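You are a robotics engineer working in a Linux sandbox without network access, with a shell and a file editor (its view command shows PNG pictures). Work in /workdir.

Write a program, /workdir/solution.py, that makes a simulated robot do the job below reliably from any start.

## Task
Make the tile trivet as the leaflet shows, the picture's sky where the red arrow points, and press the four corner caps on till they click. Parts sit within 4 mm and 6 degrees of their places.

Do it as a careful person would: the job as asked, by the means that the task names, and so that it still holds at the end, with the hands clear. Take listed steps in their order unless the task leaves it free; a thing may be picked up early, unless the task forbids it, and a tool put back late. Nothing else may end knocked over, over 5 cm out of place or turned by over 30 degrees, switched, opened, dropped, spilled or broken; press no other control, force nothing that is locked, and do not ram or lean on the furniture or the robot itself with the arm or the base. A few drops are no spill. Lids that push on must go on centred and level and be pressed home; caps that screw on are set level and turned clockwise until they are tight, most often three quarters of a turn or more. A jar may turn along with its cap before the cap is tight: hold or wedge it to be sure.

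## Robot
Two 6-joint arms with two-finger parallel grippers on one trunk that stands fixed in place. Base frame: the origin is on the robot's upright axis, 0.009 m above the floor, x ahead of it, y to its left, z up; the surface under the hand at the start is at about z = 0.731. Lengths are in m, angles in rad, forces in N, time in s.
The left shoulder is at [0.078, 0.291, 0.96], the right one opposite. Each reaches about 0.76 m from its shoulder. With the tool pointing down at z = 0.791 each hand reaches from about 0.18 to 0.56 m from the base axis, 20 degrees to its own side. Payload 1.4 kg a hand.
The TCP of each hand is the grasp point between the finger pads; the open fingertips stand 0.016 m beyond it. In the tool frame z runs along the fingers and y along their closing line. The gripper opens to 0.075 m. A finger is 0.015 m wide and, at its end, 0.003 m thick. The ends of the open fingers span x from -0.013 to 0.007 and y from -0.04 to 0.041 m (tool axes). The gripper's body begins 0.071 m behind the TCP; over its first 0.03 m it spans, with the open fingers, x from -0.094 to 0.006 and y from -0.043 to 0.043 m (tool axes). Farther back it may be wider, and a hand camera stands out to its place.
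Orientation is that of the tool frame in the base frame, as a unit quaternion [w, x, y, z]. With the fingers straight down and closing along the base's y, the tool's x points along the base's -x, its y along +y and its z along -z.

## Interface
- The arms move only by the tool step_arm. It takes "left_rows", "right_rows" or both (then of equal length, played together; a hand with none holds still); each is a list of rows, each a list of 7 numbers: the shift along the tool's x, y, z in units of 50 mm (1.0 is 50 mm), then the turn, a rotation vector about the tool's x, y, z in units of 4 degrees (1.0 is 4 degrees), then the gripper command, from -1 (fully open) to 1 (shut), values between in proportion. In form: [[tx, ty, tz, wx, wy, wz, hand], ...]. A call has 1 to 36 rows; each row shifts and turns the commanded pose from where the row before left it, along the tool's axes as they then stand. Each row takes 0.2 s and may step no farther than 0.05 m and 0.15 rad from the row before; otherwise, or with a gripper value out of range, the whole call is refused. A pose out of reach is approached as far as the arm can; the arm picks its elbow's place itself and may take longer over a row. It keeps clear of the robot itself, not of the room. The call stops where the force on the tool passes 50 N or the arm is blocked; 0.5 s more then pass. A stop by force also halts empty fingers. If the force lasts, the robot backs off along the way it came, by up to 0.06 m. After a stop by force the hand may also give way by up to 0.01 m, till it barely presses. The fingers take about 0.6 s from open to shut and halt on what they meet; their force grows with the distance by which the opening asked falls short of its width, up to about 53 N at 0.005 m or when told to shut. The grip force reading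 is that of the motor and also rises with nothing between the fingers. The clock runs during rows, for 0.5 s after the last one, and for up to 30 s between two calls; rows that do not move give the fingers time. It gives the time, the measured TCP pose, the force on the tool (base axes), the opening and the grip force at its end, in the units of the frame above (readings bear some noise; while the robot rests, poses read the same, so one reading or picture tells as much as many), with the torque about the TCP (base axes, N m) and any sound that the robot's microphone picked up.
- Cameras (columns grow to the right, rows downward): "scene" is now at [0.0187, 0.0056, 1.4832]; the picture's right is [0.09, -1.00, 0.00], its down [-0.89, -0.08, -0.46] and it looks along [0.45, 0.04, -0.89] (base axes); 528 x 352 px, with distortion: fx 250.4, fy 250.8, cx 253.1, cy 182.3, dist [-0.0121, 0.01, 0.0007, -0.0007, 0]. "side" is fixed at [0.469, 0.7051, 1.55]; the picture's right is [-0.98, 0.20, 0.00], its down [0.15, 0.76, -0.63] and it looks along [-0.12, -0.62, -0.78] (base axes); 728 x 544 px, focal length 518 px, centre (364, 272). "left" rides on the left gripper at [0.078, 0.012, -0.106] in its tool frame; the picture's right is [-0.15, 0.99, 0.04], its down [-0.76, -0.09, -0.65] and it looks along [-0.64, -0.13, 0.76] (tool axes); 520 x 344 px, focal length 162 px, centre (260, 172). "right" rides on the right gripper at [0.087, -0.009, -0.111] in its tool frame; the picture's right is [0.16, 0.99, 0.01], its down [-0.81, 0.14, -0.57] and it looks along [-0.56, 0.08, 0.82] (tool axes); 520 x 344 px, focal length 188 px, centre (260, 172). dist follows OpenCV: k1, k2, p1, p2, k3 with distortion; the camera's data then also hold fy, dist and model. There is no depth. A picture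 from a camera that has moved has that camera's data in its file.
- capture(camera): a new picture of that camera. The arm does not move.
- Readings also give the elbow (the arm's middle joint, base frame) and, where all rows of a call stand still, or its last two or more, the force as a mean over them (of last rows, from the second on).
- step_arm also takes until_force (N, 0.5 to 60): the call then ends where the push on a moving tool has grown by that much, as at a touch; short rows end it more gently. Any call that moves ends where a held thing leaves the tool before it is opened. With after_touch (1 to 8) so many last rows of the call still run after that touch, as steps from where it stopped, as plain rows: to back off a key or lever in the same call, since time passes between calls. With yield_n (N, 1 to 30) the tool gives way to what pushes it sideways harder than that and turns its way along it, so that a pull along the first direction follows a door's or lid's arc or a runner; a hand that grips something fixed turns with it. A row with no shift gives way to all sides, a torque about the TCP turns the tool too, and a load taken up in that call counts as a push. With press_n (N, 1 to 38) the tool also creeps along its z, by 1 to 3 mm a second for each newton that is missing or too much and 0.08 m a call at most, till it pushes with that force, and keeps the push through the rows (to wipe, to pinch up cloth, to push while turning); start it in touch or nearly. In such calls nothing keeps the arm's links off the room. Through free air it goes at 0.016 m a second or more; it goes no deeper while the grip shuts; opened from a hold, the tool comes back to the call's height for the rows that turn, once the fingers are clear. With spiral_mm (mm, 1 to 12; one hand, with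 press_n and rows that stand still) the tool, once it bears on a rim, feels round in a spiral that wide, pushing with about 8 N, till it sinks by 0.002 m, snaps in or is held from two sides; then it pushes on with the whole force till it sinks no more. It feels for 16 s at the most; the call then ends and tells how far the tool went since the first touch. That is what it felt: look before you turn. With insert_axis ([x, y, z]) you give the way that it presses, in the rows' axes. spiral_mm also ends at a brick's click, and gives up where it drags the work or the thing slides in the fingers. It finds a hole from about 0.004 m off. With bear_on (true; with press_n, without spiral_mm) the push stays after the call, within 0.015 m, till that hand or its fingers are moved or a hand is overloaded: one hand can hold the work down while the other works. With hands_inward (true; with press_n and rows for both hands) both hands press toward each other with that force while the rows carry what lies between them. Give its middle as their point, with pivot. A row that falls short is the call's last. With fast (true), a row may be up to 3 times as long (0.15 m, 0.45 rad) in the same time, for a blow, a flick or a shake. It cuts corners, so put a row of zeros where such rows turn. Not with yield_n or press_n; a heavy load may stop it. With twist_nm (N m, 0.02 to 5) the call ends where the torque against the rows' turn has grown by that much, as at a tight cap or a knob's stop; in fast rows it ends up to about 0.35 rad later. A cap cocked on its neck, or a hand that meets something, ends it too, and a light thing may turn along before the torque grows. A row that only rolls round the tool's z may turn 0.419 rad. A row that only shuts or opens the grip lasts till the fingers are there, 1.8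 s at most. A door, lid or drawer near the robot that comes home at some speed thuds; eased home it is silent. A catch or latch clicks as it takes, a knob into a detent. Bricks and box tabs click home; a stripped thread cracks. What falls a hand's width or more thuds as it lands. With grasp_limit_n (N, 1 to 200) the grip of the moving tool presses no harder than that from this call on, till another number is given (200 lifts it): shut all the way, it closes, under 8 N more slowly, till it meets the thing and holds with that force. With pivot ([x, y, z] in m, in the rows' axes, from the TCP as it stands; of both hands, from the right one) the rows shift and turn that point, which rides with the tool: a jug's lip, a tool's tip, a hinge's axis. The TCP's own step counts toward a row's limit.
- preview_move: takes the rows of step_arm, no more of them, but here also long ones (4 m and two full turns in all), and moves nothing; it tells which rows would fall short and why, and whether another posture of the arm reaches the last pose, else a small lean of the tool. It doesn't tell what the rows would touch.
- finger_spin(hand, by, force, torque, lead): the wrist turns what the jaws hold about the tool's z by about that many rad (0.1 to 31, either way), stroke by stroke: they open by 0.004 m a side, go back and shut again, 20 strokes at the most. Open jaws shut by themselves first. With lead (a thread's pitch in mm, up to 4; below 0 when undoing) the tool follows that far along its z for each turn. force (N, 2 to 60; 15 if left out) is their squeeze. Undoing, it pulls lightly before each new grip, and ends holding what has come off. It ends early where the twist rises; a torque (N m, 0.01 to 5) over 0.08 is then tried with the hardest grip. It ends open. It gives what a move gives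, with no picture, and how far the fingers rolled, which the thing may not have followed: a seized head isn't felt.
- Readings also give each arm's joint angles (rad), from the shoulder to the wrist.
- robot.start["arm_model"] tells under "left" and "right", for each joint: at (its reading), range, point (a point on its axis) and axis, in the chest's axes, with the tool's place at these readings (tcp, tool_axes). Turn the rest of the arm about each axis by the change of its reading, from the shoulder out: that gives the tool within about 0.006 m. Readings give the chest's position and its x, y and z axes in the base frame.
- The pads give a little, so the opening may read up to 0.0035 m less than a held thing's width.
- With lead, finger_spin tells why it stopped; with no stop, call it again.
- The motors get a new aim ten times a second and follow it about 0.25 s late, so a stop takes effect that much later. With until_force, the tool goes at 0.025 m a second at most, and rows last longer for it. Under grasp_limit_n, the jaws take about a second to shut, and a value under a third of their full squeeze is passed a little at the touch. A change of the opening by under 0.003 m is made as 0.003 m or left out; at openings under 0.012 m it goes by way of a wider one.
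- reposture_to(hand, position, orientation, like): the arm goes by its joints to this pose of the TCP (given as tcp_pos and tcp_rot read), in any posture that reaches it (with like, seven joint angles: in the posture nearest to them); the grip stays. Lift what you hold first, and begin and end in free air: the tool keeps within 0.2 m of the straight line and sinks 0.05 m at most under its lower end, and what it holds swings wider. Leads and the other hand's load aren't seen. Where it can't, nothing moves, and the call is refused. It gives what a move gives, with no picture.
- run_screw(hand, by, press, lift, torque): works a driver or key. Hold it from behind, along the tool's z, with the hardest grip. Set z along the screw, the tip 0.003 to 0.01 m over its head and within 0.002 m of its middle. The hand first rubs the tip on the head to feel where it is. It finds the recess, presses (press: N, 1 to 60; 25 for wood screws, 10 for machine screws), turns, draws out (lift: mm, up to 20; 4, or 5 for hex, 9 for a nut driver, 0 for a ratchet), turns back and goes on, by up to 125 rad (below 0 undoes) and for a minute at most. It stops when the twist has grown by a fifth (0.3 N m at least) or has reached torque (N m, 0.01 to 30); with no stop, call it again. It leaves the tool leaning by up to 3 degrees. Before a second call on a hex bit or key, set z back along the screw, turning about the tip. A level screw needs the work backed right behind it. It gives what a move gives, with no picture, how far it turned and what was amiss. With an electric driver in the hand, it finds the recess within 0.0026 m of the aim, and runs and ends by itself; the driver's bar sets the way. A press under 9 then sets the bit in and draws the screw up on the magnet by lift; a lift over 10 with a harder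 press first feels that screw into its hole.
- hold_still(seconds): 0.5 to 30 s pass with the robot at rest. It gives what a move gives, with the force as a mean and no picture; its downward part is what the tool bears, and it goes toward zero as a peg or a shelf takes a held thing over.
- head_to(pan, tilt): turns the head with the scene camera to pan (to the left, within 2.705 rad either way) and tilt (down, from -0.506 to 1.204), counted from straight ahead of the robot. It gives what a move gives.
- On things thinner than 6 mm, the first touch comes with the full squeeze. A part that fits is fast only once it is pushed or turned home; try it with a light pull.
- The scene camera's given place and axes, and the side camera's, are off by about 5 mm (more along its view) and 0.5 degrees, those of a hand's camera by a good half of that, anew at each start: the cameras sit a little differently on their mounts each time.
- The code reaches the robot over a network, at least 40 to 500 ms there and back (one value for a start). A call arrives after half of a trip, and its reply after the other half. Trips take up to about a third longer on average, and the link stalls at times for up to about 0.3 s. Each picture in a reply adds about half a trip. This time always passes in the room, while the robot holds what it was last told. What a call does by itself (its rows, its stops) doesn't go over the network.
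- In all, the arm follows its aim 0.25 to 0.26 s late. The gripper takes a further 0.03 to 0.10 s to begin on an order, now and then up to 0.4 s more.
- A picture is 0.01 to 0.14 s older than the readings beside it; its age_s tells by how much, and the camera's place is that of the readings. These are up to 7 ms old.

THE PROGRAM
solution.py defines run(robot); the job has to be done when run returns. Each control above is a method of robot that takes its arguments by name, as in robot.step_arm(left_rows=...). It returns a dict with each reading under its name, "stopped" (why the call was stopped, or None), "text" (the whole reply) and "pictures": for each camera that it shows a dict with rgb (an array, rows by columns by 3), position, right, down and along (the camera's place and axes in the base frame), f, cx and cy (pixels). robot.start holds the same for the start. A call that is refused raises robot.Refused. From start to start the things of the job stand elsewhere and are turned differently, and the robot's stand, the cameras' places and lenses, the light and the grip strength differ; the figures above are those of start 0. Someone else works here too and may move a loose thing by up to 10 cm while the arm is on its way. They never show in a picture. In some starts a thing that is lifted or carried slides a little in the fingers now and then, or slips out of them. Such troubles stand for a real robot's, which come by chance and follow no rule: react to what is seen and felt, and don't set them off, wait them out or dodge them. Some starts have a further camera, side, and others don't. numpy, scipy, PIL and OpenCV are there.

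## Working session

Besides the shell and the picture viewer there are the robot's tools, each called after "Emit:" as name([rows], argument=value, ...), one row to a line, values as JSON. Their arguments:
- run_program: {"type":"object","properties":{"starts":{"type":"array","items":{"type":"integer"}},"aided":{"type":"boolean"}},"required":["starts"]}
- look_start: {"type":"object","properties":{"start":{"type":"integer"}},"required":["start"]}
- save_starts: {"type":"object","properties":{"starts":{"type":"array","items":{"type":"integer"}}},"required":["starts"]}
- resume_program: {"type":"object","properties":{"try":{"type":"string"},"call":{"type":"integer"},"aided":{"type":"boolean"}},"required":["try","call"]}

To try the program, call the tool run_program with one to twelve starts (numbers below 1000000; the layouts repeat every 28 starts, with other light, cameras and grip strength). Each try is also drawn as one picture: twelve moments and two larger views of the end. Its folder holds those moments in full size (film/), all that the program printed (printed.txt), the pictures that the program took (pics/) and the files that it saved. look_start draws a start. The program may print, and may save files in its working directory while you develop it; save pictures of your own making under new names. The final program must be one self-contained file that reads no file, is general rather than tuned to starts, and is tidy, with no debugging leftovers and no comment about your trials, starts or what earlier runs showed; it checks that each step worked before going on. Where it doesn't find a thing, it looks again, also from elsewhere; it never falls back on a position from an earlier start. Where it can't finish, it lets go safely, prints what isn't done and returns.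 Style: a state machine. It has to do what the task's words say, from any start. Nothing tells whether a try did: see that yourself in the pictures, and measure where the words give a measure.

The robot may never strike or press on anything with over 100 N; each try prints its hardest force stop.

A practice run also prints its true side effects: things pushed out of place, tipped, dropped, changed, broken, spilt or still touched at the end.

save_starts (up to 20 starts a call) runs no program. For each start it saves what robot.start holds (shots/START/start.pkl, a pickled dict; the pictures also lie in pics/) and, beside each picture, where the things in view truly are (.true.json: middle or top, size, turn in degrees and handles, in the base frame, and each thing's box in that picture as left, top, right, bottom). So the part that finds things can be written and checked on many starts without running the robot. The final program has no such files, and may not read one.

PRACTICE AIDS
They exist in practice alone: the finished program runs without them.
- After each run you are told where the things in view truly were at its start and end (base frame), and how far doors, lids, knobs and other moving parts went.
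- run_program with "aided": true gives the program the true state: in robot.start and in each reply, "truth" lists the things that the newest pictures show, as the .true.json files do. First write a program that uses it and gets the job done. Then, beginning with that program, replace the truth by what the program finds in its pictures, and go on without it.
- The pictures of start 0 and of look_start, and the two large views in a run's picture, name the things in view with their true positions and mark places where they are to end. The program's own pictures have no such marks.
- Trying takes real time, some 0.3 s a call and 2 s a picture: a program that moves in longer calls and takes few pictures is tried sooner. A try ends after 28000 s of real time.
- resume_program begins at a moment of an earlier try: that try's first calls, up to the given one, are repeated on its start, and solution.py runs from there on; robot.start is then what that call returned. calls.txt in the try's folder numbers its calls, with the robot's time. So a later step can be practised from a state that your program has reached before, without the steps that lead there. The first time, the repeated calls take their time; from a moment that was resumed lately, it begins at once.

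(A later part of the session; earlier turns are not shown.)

```bash
cd /workdir && ls && wc -l src/*.py && cat src/00*.py src/10*.py src/20*.py src/22*.py
```

```text
build.py
dev
exp
lg
pics
runs
shots
sm
solution.py
src
start0
v
   25 src/00_head.py
  137 src/10_geometry.py
   57 src/20_picture.py
  160 src/22_shapes.py
  196 src/30_vision.py
  218 src/40_arm.py
  245 src/50_table.py
  281 src/60_plan.py
  187 src/70_skills.py
  236 src/75_build.py
  265 src/80_job.py
    3 src/90_run.py
 2010 total
"""Builds the tile trivet with a two-armed robot.

The scene camera finds the parts; the hand cameras measure them closely and, by looking at
the board, also tell how far the arms truly are from their readings. A state machine
(class Job) works through the leaflet's steps and checks each one before the next.

Poses are 4x4 matrices in the base frame; most helpers take whole stacks of them.
"""
import collections
import copy

import cv2
import numpy as np
from scipy import ndimage
from scipy.optimize import least_squares, linprog
from scipy.spatial.transform import Rotation

MM = 0.001
DEG = np.pi / 180
X, Y, Z = 0, 1, 2
UP = np.array([0.0, 0.0, 1.0])


class Setback(Exception):
    """A step did not work out; the job lets go, looks again and retries."""
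# ---------------------------------------------------------------- geometry

def shift(x=0.0, y=0.0, z=0.0):
    place = np.stack(np.broadcast_arrays(x, y, z), -1)
    pose = np.tile(np.eye(4), place.shape[:-1] + (1, 1))
    pose[..., :3, 3] = place
    return pose


def spin(axis, angle):
    pose = np.tile(np.eye(4), np.shape(angle) + (1, 1))
    i, j = (axis + 1) % 3, (axis + 2) % 3
    pose[..., i, i] = pose[..., j, j] = np.cos(angle)
    pose[..., j, i] = np.sin(angle)
    pose[..., i, j] = -np.sin(angle)
    return pose


def level(x, y, z, yaw):
    return shift(x, y, z) @ spin(Z, yaw)


def raised(pose, height):
    return shift(z=height) @ pose


def inverse(pose):
    return np.linalg.inv(pose)


def origin(pose):
    return pose[..., :3, 3]


def heading(pose):
    return np.arctan2(pose[..., 1, 0], pose[..., 0, 0])


def flat(pose, height):
    """The pose made level and brought to a height."""
    return level(pose[..., 0, 3], pose[..., 1, 3], height, heading(pose))


def length(vector):
    return np.linalg.norm(vector, axis=-1)


def carried(pose, points):
    """Points (n x 3) given in the pose's frame, in the frame that the pose is given in."""
    return points @ np.swapaxes(pose[..., :3, :3], -1, -2) + pose[..., None, :3, 3]


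def from_twist(twist):
    """The pose for a shift and a rotation vector."""
    pose = shift(*twist[:3])
    pose[:3, :3] = Rotation.from_rotvec(twist[3:]).as_matrix()
    return pose


def between(start, end):
    """The shift and rotation vector that lead from start to end, in the axes of start."""
    step = inverse(start) @ end
    return np.concatenate([origin(step), Rotation.from_matrix(step[..., :3, :3]).as_rotvec()], -1)


def straight(start, end):
    """Poses along the straight line from start to end."""
    whole = between(start, end)
    return np.array([start @ from_twist(share * whole) for share in np.linspace(0.1, 1, 10)])


def combinations(*choices):
    """One flat array for each list of choices; together they run through all combinations."""
    return [grid.ravel() for grid in np.meshgrid(*choices, indexing="ij")]


# ---------------------------------------------------------------- kinematics

SHOULDERS = {"left": np.array([0.06, 0.3, 0.96]), "right": np.array([0.06, -0.3, 0.96])}
CRANK, UPPER_ARM, FOREARM, WRIST_LINK, ELBOW_BEND = 0.02, 0.264, 0.2522, 0.074, 0.2402
WRIST = shift(-0.044, 0, -0.1663)
DOWN = spin(Y, np.pi)
JOINTS_LOW = np.array([-2.5, -1.5, 0.42, -1.5, -1.5, -2.02])
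JOINTS_HIGH = np.array([2.5, 2.0, 3.0, 1.5, 1.5, 2.02])
BACKLASH = 0.12 * DEG
# Likely size of an arm's errors: joint offsets, sag, the camera's mount and the arm's own mount.
OFFSETS, SAG, CAMERA_MOUNT, ARM_MOUNT = slice(0, 6), slice(6, 10), slice(10, 16), slice(16, 22)
ERROR_SPREAD = np.repeat([0.02, 0.05, 0.03, 0.1, 0.003, 0.005, 0.005, 0.02, 0.001],
                         [3, 3, 2, 2, 3, 3, 3, 2, 1])


def forward(side, joints):
    """The tool's pose at these joint angles."""
    q = np.moveaxis(joints, -1, 0)
    return (shift(*SHOULDERS[side]) @ spin(Z, q[0]) @ shift(CRANK)
            @ spin(Y, q[1]) @ shift(z=UPPER_ARM)
            @ spin(Y, q[2] - ELBOW_BEND) @ shift(z=FOREARM)
            @ spin(Y, q[3] + ELBOW_BEND) @ shift(z=WRIST_LINK)
            @ DOWN @ spin(X, q[4]) @ spin(Z, q[5]) @ DOWN @ inverse(WRIST))


def backward(side, pose, straightest=ELBOW_BEND):
    """The joint angles for a tool pose; out of reach, the tool falls short at the same height."""
    x, y, z = np.moveaxis(origin(pose @ WRIST) - SHOULDERS[side], -1, 0)
    swing = np.arctan2(y, x)
    hand = spin(Z, -swing) @ pose @ DOWN
    pitch = np.arctan2(hand[..., 0, 2], hand[..., 2, 2])
    out = np.hypot(x, y) - CRANK + WRIST_LINK * np.sin(pitch)
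    up = z + WRIST_LINK * np.cos(pitch)
    cosine = (out ** 2 + up ** 2 - UPPER_ARM ** 2 - FOREARM ** 2) / (2 * UPPER_ARM * FOREARM)
    excess = np.maximum(cosine - np.cos(straightest - ELBOW_BEND), 0)
    out = np.sqrt(np.maximum(out ** 2 - 2 * UPPER_ARM * FOREARM * excess, 0))
    elbow = np.arccos(np.clip(cosine - excess, -1, 1))
    lift = np.arctan2(out, up) - np.arctan2(FOREARM * np.sin(elbow),
                                            UPPER_ARM + FOREARM * np.cos(elbow))
    return np.stack([swing, lift, elbow + ELBOW_BEND, pitch + np.pi - lift - elbow - ELBOW_BEND,
                     -np.arcsin(hand[..., 1, 2]),
                     np.arctan2(hand[..., 1, 0], hand[..., 1, 1])], -1)


def joint_errors(joints, errors):
    """True minus read joint angles: a fixed offset each, and sag under the arm's weight."""
    q = np.moveaxis(joints, -1, 0)
    wrist = 0.12 * np.sin(q[1] + q[2] + q[3]) * np.cos(q[4])
    elbow = wrist + 0.5 * np.sin(q[1] + q[2] - ELBOW_BEND)
    shoulder = elbow + 0.9 * np.sin(q[1])
    sag = np.zeros_like(joints)
    sag[..., 1:5] = np.stack([shoulder, elbow, wrist, 0.12 * np.sin(q[4])], -1) * errors[SAG]
    return errors[OFFSETS] + sag


def arm_mount(side, errors):
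    return shift(*SHOULDERS[side]) @ from_twist(errors[ARM_MOUNT]) @ shift(*-SHOULDERS[side])


def true_pose(side, joints, errors):
    return arm_mount(side, errors) @ forward(side, joints + joint_errors(joints, errors))
# ---------------------------------------------------------------- the kit

# The trivet's picture, sky up: 4 x 3 tiles of 16 x 16 letters.
PICTURE = """
---y--y--y------------------------------------------------------
---y-yyyy-----------------------rRryM--------------------:------
y--yYYYYY--yy-----------------RPrRRPrR=----------------:WWW.----
-yyYYYYYYYy:--------==------MRrWRRRrWrRM--------------:.WWWW.:--
--yYYYYYYYy-----------------RRWWRRRRWWRR-------------:WWWWWWW.::
yyYYYYYYYYPyyy::::--::-----RRrWWRRRRWWrRR-------::-:-:WWWWWWWW::
--YYYYYYYYy::::::::::::::::RRWWPRRRRWWrRR-------:::::::......:::
--yYYYYYYYy--:::::::::::::yRRWWPRRRRPWPRR-------::::::::::::::::
-yyYYYYYYPyy::::::::::::::rRRWWPRRRRPWPRR---::::::::::::::::::::
y--yYYYYP:::y:::WW.:::::::rRRWWPRRRRPWPRR--:::::::::::::::::::::
:--y--y:yy:::::WWWWW:::::::RRWWPRRRRWWrRR::::::::::-:--:::::::::
:-yy--y::y:::.WWWWWWW.:::::rRrWWRRRRWWRRr:::::::::::-:::::::::::
::y:::y::::::WWWWWWWW.::::::RRWWRRRrWPRR::::::::::::::::::::::::
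::::::y::::::.WWWWWWW.::::::rRPWRRRrWrRy:::::::::::::::::----:::
:::::::::::::::..........:::.RrWRRRrWRR:::::::::::::::::::::.:::
::::::::::::::::.............rRWrRRPPR::::::::::................
...............................RPRRWRr::::::::::................
........WW.....................rWRRPR:::::::::::................
.......WWWW....................:.rrry::::::::::.................
......WWWWWW.......................::::................RR.......
......M.W.MM:......................:...........:......RRRR......
....-MMM:MMMM:.......:M:........BBBg..........:G.....RRRRRR.....
...:MMMMMMMMMM:.....:MMM:.......BBBg..........gF...rRRRRRRRRr...
..:MMMMMMMMMMMM:...-MMMMM:......BBBg..........GF..rRRRRRRRRRRr..
.:MMMMMMMMMMMMMM:.MMMMMMMM:...................GF.ygWWWWWWWWWWggg
:MMMMMMMMMMMMMMMMMMMMMMMMMMM................ygFFgggW..WWWW..Wggg
MMMMMMMMMMMMMMMMMMMMMMMMMMMMM............ygggGFFgggW==WPPW~=Wggg
MMMMMMMMMMMMMMMMMMMMMMMMMMMMMM.........ygggGgGFFGggW::WBBW::Wggg
MMMMMMMMMMMMMMMMMMMMMMMMMMMMMMM.....yggggggFggGFgggWWWWBBWWWWggg
MMMMMMMMMMMMMMMMMMMMMMMM:MMMMMMM..ygggggggGFGGGggggWWWWBBWWWWgGG
MMMMMMMMMMMMMMMMMMMMMMMM.MMMMMMMMggGGGGGGGFFFGGGGGGggggPPggggGGG
=======================M..=====MGGGGGGGGGGFFFGGGGGGGGGyPPGGGGGGG
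=================----=PgWW.----=GGGGGGGGGGFFFFGGGGGGGgyygGGGGGGG
=====================yYgWWW-=====GGGGGGGGGFFFGGGGGGGGgPygGggGGGG
=====================YYgWWWW=======~GGGGGGFFFGGGGGGGGyPyGgPPgGGG
====================yYYgWWWW:========~GGGFFFFFGGGGGGgPPyGgPPgGGG
=~===~~=~~==~~=~====YYYgWWWWW-========GGGFFFFFGGGGGGyPPgGGggGGGG
~B~~~~~~~~~~~~~~===PYYYgWWWWW.========~GGFFFFFFGGGGgyPPgGGGGGGGG
~B~F~~~~~~~~:RM~==yYYYYgWWWWWW-=======~GGGFFFFGGGGGyPPyGGGGGGGGG
~BFB~~~~~~~~.M~~==PYYYYgWWWWWW.=~=====~GGFFFFFGGGGyPPPgGGGgPgGGG
~~~BBF~~~~~~.-~~==MMMMM~========~~~~~~~GFFFFFFFGGyPPPyGGGGgYPGGG
~~~~BF~~-:.:.-~~=RRRRRRRRRRRRRM=~~~~~~~~FFFFFFFFyPPPygGGGGgggGGG
~~~~~~~.WWWWW.~~=MRRRRRRRRRRRR==~~~~~~~GGGGBGGGgPPPPgGGGGGGGGGGG
~~~~~~~.WWWWWW~~~~RRRRRRRRRRR~==~~~~~~GGGGGBGGgPPPPyGGgBBGGGGgGG
~~~~~~~~-...:~~~~~~MMMMMMMMMM~~~~~~~~GGGGGGFGgPPPPygGGBRBgGGBBBg
~~~~~~~~~~~~~~~~~~~~~~~~~~~~~~~~~~~GGGGGGGGGgPPPPPgGGGgBgGGGBRBg
~~~~~~~~~~~~~~~~~~~~~~~~~~~~~~~~~~GGGGGGGGGgPPPPPyGGGGGGGGGGgBgG
~~~~~~~~~~~~~~~~~~~~~~~~~~~~~~~~~GGGGGGGGGgPPPPPygGGGGGGGGGGGGGg
"""
PALETTE = {".": (165, 196, 208), ":": (118, 168, 198), "-": (82, 146, 186), "=": (50, 108, 148),
           "~": (40, 80, 116), "W": (232, 230, 216), "Y": (222, 172, 25), "y": (160, 168, 115),
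           "R": (196, 48, 40), "M": (92, 85, 124), "G": (70, 128, 46), "g": (100, 156, 63),
           "F": (38, 74, 40), "P": (208, 178, 112), "B": (92, 55, 35), "r": (212, 135, 118)}
TABLE, WHITE, BEIGE, RED = (125, 130, 122), (235, 232, 222), (224, 208, 178), (195, 55, 45)
WOOD, BRASS = (125, 78, 52), (165, 125, 55)
ARROW = np.array([[0, 54.8], [-31.3, 7.25], [-11.8, 7.25], [-11.8, -50.5],
                  [11.8, -50.5], [11.8, 7.25], [31.3, 7.25]])
CORNERS = np.array([[-1, 1], [1, 1], [1, -1], [-1, -1]])
PEGS = CORNERS * [107.0, 83.0]
FIELD, GRID, TILE_WIDTH = np.array([96.8, 72.8]), 48.4, 47.7
BOARD_HEIGHT, PEG_HEIGHT, RAIL_HEIGHT, TILE_HEIGHT = 14, 22, 14, 10
CAP_PROFILE = [(8, 0), (8, 8.5), (5.2, 11.5)]


def box(half_x, half_y, bottom, top, x=0, y=0):
    return [[x - half_x, y - half_y, bottom], [x + half_x, y + half_y, top]]


def grown(boxes, margin):
    return boxes + np.array([[-margin], [margin]])


def stroke(start, end, z=0, drawn=False):
    """Edge samples along a line: point, direction, and whether it is a thin drawn line."""
    run = np.subtract(end, start)
    span = length(run)
    return [[*(start + run * at / span), z, *run / span, 0, drawn]
            for at in np.linspace(2, span - 2, int(span / 3) + 1)]


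def outline(corners, z=0):
    return sum((stroke(a, b, z) for a, b in zip(corners, np.roll(corners, 1, 0))), [])


def circle(radius, z, x=0, count=24):
    return [[x + radius * np.cos(a), radius * np.sin(a), z, -np.sin(a), np.cos(a), 0, False]
            for a in np.arange(count) * 2 * np.pi / count]


def clear_of(edges, boxes):
    """The edge samples that do not lie against the side of one of the boxes."""
    near, points = boxes + MM * np.array([[-1.3, -1.3, 0.5], [1.3, 1.3, 0.5]]), edges[:, None, :3]
    return edges[~((points > near[:, 0]) & (points < near[:, 1])).all(2).any(1)]


class Shape:
    """A kind of part: its bulk as boxes, its edges, and its look from above.

    It is described in nominal millimetres and kept in metres, at the kit's scale.
    """

    def __init__(self, kind, scale, boxes, edges, face, rim=6):
        self.kind, self.unit = kind, scale * MM
        self.boxes = np.array(boxes) * self.unit
        self.edges = np.array(edges) * np.repeat([self.unit, 1], [3, 4])
        self.face = face * self.unit
        self.size = self.boxes[:, 1].max(0)
        self.thinnest = self.size[2] if kind == "cap" else 2 * self.size[1]  # between the fingers
        self.underside = np.c_[tuple(combinations(np.linspace(-1, 1, 13), [-1, 0, 1], 0))] * self.size
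        columns, rows = 2 * np.int32(np.round(self.size[:2] / self.unit) + rim)
        self.look = np.full((rows, columns, 3), TABLE, np.float32)
        self.middle = np.array([columns - 1, rows - 1]) / 2
        self.radius = length(self.middle) * self.unit

    def paint(self, corners, colour):
        inside = corners - 0.5 * np.sign(corners) + self.middle
        cv2.fillPoly(self.look, [np.int32(np.round(inside))], colour)

    def pattern(self, turn, cell, half):
        """The look, turned and resampled, as zero-mean tones, and the weight of each cell."""
        warp = cv2.getRotationMatrix2D(self.middle, -turn / DEG, self.unit / cell)
        warp[:, 2] += half - self.middle
        size = (2 * half + 1,) * 2
        soft = cv2.GaussianBlur(self.look, (0, 0), 0.75 * cell / self.unit)
        pattern = tones(cv2.warpAffine(soft, warp, size, borderMode=cv2.BORDER_REPLICATE))
        pattern[..., 1:] = cv2.GaussianBlur(pattern, (0, 0), 0.9)[..., 1:]  # cameras smear colour
        weight = cv2.warpAffine(np.ones(soft.shape[:2], np.float32), warp, size)
        return pattern - np.tensordot(weight, pattern) / weight.sum(), weight

    def joined(self, other, slot):
        """This shape with another one built in, square to its axes; a seam is no edge."""
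        whole, edges = copy.copy(self), other.edges
        if other.kind == "cap":
            slot, edges = shift(*origin(slot)), edges[:0]
        boxes = np.sort(carried(slot, other.boxes), 1)
        edges = np.c_[carried(slot, edges[:, :3]), edges[:, 3:6] @ slot[:3, :3].T, edges[:, 6:]]
        whole.boxes = np.r_[self.boxes, boxes]
        whole.edges = np.r_[clear_of(self.edges, boxes), clear_of(edges, self.boxes)]
        whole.face += 0.2 * (other.face - whole.face)
        warp = cv2.getRotationMatrix2D(other.middle, -heading(slot) / DEG, 1)
        warp[:, 2] += self.middle - other.middle + origin(slot)[:2] / self.unit
        look = cv2.warpAffine(other.look, warp, self.look.shape[1::-1], flags=cv2.INTER_NEAREST,
                              borderValue=TABLE)
        whole.look = np.where((look == TABLE).all(2, keepdims=True), self.look, look)
        return whole

    def excerpt(self, other, slot):
        """The other shape as it looks in its slot in this one, with its surroundings."""
        piece = copy.copy(other)
        piece.look = cv2.getRectSubPix(self.look, other.look.shape[1::-1],
                                       self.middle + origin(slot)[:2] / self.unit)
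        return piece

    def trimmed(self):
        """The shape as it looks on top of other things: for a tile, without the table round it."""
        piece = copy.copy(self)
        if self.kind == "tile":
            piece.look, piece.middle = self.look[6:-6, 6:-6], self.middle - 6
        return piece

    def edges_from(self, eye):
        """The edge samples that an eye at this point of the shape's frame sees."""
        points = self.edges[:, :3]
        if self.kind == "cap":
            shadow = (points - eye)[:, :2] / (eye - points)[:, 2:]
            return self.edges[cv2.convexHull(shadow.astype(np.float32), returnPoints=False)[:, 0]]
        return self.edges[~shaded(eye, points, grown(self.boxes, -0.2 * MM))]


def board_shape(scale):
    rim, field = CORNERS * [121, 97], CORNERS * [96.5, 72.4]
    lines = sum([stroke((x, -72), (x, 72), drawn=True) for x in (-GRID, 0, GRID)]
                + [stroke((-96, y), (96, y), drawn=True) for y in (-GRID / 2, GRID / 2)], [])
    lines = [s for s in lines if cv2.pointPolygonTest(np.float32(ARROW), s[:2], True) < -4]
    boxes = [box(121, 97, -BOARD_HEIGHT, 0)] + [box(3, 3, 0, PEG_HEIGHT, *peg) for peg in PEGS]
    edges = outline(rim) + outline(rim, -BOARD_HEIGHT) + outline(field) + outline(ARROW) + lines
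    shape = Shape("board", scale, boxes, edges, 0, rim=12)
    for corners, colour in (rim, WHITE), (field, BEIGE), (ARROW, RED):
        shape.paint(corners, colour)
    return shape


def rail_shape(scale, long):
    """A long rail has its half laps on top, a short one below."""
    hole, lap = (PEGS[1, 0], RAIL_HEIGHT) if long else (PEGS[1, 1], RAIL_HEIGHT / 2)
    whole, middle = CORNERS * [hole + 10, 9.8], CORNERS * [hole - 10.3, 9.8]
    edges = outline(whole if long else middle, RAIL_HEIGHT)
    for end in -1, 1:
        edges += circle(3.4, lap, end * hole) + stroke(*middle[:2] * end)
        if not long:
            corners = CORNERS * [10, 9.8] * end + [end * hole, 0]
            edges += sum((stroke(a, b, lap) for a, b in zip(corners, corners[1:])), [])
    boxes = [box(*middle[1], 0, RAIL_HEIGHT), box(*whole[1], lap - RAIL_HEIGHT / 2, lap)]
    shape = Shape("rail", scale, boxes, edges, RAIL_HEIGHT, rim=10)
    shape.paint(whole, WOOD)
    return shape


def tile_shape(scale, row, column):
    shape = Shape("tile", scale, [box(23.9, 23.9, 0, TILE_HEIGHT)],
                  outline(CORNERS * 23.45, TILE_HEIGHT), TILE_HEIGHT)
    lines = PICTURE.split()[16 * row:16 * row + 16]
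    face = [[PALETTE[letter] for letter in line[16 * column:16 * column + 16]] for line in lines]
    shape.look[6:-6, 6:-6] = np.kron(face[::-1], np.ones((3, 3, 1)))
    return shape


def cap_shape(scale):
    radius, height = np.max(CAP_PROFILE, 0)
    edges = sum((circle(*ring, count=48) for ring in CAP_PROFILE), [])
    shape = Shape("cap", scale, [box(radius, radius, 0, height)], edges, height / 2, rim=8)
    shape.paint(np.array(circle(radius + 0.5, 0))[:, :2], BRASS)
    return shape
```

```bash
cd /workdir && cat src/30*.py
```

```text
# ---------------------------------------------------------------- vision

PLATFORM = MM * np.array(box(174, 455, 775, 855))  # the robot's own, which overhangs the table
# How far a pose may lie from its guess (x, y, z, roll, pitch, yaw).
ON_TABLE = np.array([5 * MM, 5 * MM, 1 * MM, 0.2 * DEG, 0.2 * DEG, 4 * DEG])
IN_HAND = np.array([3 * MM, 1 * MM, 0.7 * MM, 0.2 * DEG, 1 * DEG, 0.5 * DEG])
OUTLINE_ONLY = np.array([1, 1, 0.06, 0.5, 0.1, 0.02])  # a cap's outline tells little but x and y


def tones(rgb):
    """Brightness and two colour contrasts, in which exposure and colour cast are offsets."""
    mix = np.array([[0.2, 1.0, 0.5], [0.2, -1.0, 0.5], [0.2, 0.0, -1.0]], np.float32)
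    return np.log(np.asarray(rgb, np.float32) + 25) @ mix


def shaded(eye, points, boxes):
    """Which points have one of the boxes between them and the eye."""
    steps = (boxes - points[:, None, None]) / (eye - points + 1e-12)[:, None, None]
    enter, leave = steps.min(2).max(-1), steps.max(2).min(-1)
    return ((enter < leave) & (leave > 0) & (enter < 1)).any(1)


class View:
    """A picture without lens distortion, and the pose of its camera."""

    def __init__(self, picture, pose):
        self.pose = pose
        self.focal = picture["f"]
        self.centre = np.array([picture["cx"], picture["cy"]]) - 0.5
        self.rgb = np.asarray(picture["rgb"], np.float32)
        if picture.get("dist") is not None:
            plain = np.array([[self.focal, 0, self.centre[0]], [0, self.focal, self.centre[1]],
                              [0, 0, 1]])
            lens = plain.copy()
            lens[1, 1] = picture["fy"]
            maps = cv2.initUndistortRectifyMap(lens, np.asarray(picture["dist"]), None, plain,
                                               self.rgb.shape[1::-1], cv2.CV_32FC1)
            self.rgb = cv2.remap(self.rgb, *maps, cv2.INTER_CUBIC).clip(0, 255)
        self.clear = np.pad(np.ones(np.subtract(self.rgb.shape[:2], 6), np.uint8), 3)
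        self.blank(np.c_[tuple(combinations(*np.linspace(*PLATFORM, 25).T))])

    def pixels(self, points):
        local = carried(inverse(self.pose), points)
        return local[..., :2] / np.maximum(local[..., 2:], 1e-3) * self.focal + self.centre

    def blank(self, points):
        """Leaves out what lies behind the hull of these points."""
        ahead = points[carried(inverse(self.pose), points)[:, 2] > 0.01]
        if len(ahead):
            cv2.fillConvexPoly(self.clear, cv2.convexHull(np.int32(self.pixels(ahead).round())), 0)

    def shows(self, points):
        spots = self.pixels(points).astype(np.float32)
        seen = cv2.remap(self.clear, spots.reshape(-1, spots.shape[-2], 2), None, cv2.INTER_NEAREST)
        return seen.reshape(spots.shape[:-1]) > 0

    def colours(self, spots):
        return cv2.remap(self.rgb, spots.astype(np.float32), None, cv2.INTER_LINEAR,
                         borderMode=cv2.BORDER_REPLICATE)

    def from_above(self, plane, xs, ys):
        """The picture laid onto a plane (columns along its x), and which cells it covers."""
        points = carried(plane, np.dstack(np.meshgrid(xs, ys, 0.0)))
        return self.colours(self.pixels(points)), self.shows(points)

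    def likeness(self, shape, pose, reach, turns, cell):
        """How well the shape's top matches on a grid of places round a pose, at its best turn.

        Returns the places, their scores (1 is perfect) and their turns, in the pose's frame.
        """
        half = int(shape.radius / cell) + 1
        xs, ys = (cell * np.arange(-n, n + 1) for n in half + np.int32(np.ones(2) * reach / cell))
        rgb, seen = self.from_above(pose @ shift(z=shape.face), xs, ys)
        picture = tones(cv2.GaussianBlur(rgb, (0, 0), 0.6))
        seen = np.float32(seen)[..., None]
        picture *= seen

        def total(layers, kernel):
            return cv2.filter2D(layers, -1, kernel)[half:-half, half:-half]

        scores = []
        for turn in turns:
            pattern, weight = shape.pattern(turn, cell, half)
            weighted = pattern * weight[..., None]
            power = (weighted * pattern).sum(2)
            sums = total(np.dstack([picture, (picture ** 2).sum(2), seen]), weight)
            mine, area = sums[..., :3], sums[..., 4] + 1e-3
            its = np.dstack([total(seen, layer) for layer in cv2.split(weighted)])
            common = cv2.matchTemplate(picture, weighted, cv2.TM_CCORR) - (mine * its).sum(2) / area
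            my_energy = sums[..., 3] - (mine ** 2).sum(2) / area
            its_energy = total(seen, power) - (its ** 2).sum(2) / area
            scores.append(2 * common / (my_energy + 0.7 * its_energy + 0.3 * power.sum()))
        places = np.dstack(np.meshgrid(xs[half:-half], ys[half:-half], 0.0))
        return (places.reshape(-1, 3), np.max(scores, 0).ravel(),
                np.asarray(turns)[np.argmax(scores, 0)].ravel())

    def search(self, shape, pose, reach, turns, cell):
        """The best match near a pose, and its score."""
        places, scores, turns = self.likeness(shape, pose, reach, turns, cell)
        best = scores.argmax()
        return pose @ level(*places[best], turns[best]), scores[best]

    def coverage(self, bodies):
        """How well the outline of each set of points covers the brass thing near it, at best."""
        spots = self.pixels(bodies)
        size = int(np.ptp(spots, axis=1).max()) + 8
        window = tones(cv2.getRectSubPix(self.rgb, (2 * size, 2 * size), spots.mean((0, 1))))
        window -= np.median(window, (0, 1))
        brass = np.tanh(10 * (window[..., 2] - 0.3 * np.minimum(window[..., 0], 0) - 0.3))
        fits = []
        for outline_ in spots - spots.mean(1, keepdims=True) + size / 2:
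            mask = np.zeros((size, size), np.float32)
            cv2.fillConvexPoly(mask, cv2.convexHull(np.int32(16 * outline_)), 1, shift=4)
            fits.append(cv2.matchTemplate(brass, mask, cv2.TM_CCORR).max())
        return np.array(fits) / max(brass[brass > 0].sum(), 0.2 * size ** 2)

    def visible_edges(self, shape, pose, others=()):
        """The edge samples in sight; others are (shape, pose) pairs that may hide some."""
        edges = shape.edges_from(origin(inverse(pose) @ self.pose))
        points = carried(pose, edges[:, :3])
        visible = self.shows(points)
        for other, place in others:
            visible &= ~shaded(origin(inverse(place) @ self.pose),
                               carried(inverse(place), points), grown(other.boxes, 1.5 * MM))
        return edges[visible]

    def project(self, pose, edges):
        """The pixel of each edge sample and the direction across the edge there."""
        spots = self.pixels(carried(pose, edges[:, :3]))
        along = self.pixels(carried(pose, edges[:, :3] + 1e-4 * edges[:, 3:6])) - spots
        return spots, along[..., ::-1] * [1, -1] / length(along)[..., None]

    def choose(self, shape, poses):
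        """Of poses close together, the one whose edges lie on the strongest contrasts."""
        edges = self.visible_edges(shape, poses[len(poses) // 2])
        if not len(edges):
            return poses[len(poses) // 2]
        spots, normals = self.project(poses, edges)
        one, other = (np.sqrt(self.colours(spots + side * normals) + 25) for side in (-1, 1))
        return poses[np.tanh(length(one - other) / 2).sum(1).argmax()]

    def trace(self, pose, edges, radius):
        """Looks across each edge sample for the edge; gives pixels, normals and what was found."""
        spots, normals = self.project(pose, edges)
        offsets = np.arange(-radius - 3, radius + 3.1, 0.5)
        profile = np.sqrt(self.colours(spots[:, None] + offsets[:, None] * normals[:, None]) + 25)
        step = length(ndimage.gaussian_filter1d(profile, 1.4, 1, order=1))
        line = 3 * ndimage.gaussian_filter1d(profile.mean(2), 1.4, 1, order=2, truncate=6)
        strength, offsets = np.where(edges[:, 6:] > 0, line, step)[:, 5:-5], offsets[6:-6]
        before, here, after = strength[:, :-2], strength[:, 1:-1], strength[:, 2:]
        peaks = (here > before) & (here >= after) & (here > 0.08)
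        merit = peaks * np.sqrt(np.abs(here)) * np.exp(-(offsets / radius) ** 2)
        pick = np.arange(len(edges)), merit.argmax(1)
        bend = np.minimum(before - 2 * here + after, -1e-9)
        found = offsets[pick[1]] + (0.25 * (before - after) / bend)[pick].clip(-0.25, 0.25)
        return spots + found[:, None] * normals, normals, peaks[pick]

    def fit(self, shape, guess, spread, others=(), radii=(2, 1.5)):
        """Moves the shape's edges onto the picture's, keeping near the guess by its spread.

        Returns the pose and the share of the visible edges that agree with it.
        """
        pose, stiffness = guess, np.asarray(spread) ** -2.0
        for radius in radii:
            edges = self.visible_edges(shape, pose, others)
            if len(edges) < 6:
                return guess, 0.0
            spots, normals, found = self.trace(pose, edges, radius)
            for _ in range(5):
                relative = inverse(self.pose) @ pose
                local = carried(relative, edges[:, :3])
                miss = ((spots - self.pixels(carried(pose, edges[:, :3]))) * normals).sum(1)
                slope = np.c_[normals, -(normals * local[:, :2]).sum(1) / local[:, 2]]
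                slope = self.focal / local[:, 2:] * slope @ relative[:3, :3]
                slope = np.c_[slope, np.cross(edges[:, :3], slope)]
                weighted = slope.T * found / (1 + (4 * miss / radius) ** 2) / 0.5
                pose = pose @ from_twist(np.linalg.solve(
                    weighted @ slope + np.diag(stiffness),
                    weighted @ miss - stiffness * between(guess, pose)))
        return pose, np.sum(found & (np.abs(miss) < 0.7)) / max(len(edges), 0.12 * len(shape.edges))

    def measure(self, shape, guess, others=(), spread=ON_TABLE):
        """The pose of a thing that lies within some millimetres of the guess, and how well it fits."""
        fine, wide = np.arange(-3, 4) * MM, np.arange(-9, 10, 1.5) * MM
        x, y, turn = combinations(*{"board": (wide, wide), "rail": (wide, fine)}.get(shape.kind, (fine, fine)),
                                  np.arange(-2, 3) * 1.2 * MM / max(shape.size[0], 0.05))
        return self.fit(shape, self.choose(shape, guess @ level(x, y, 0, turn)),
                        spread * (OUTLINE_ONLY if shape.kind == "cap" else 1), others,
                        (3, 2, 2) if shape.kind == "board" else (2, 1.5))


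def camera_pose(picture):
    pose = shift(*picture["position"])
    axes = np.column_stack([picture["right"], picture["down"], picture["along"]])
    pose[:3, :3] = Rotation.from_matrix(axes).as_matrix()
    return pose
```

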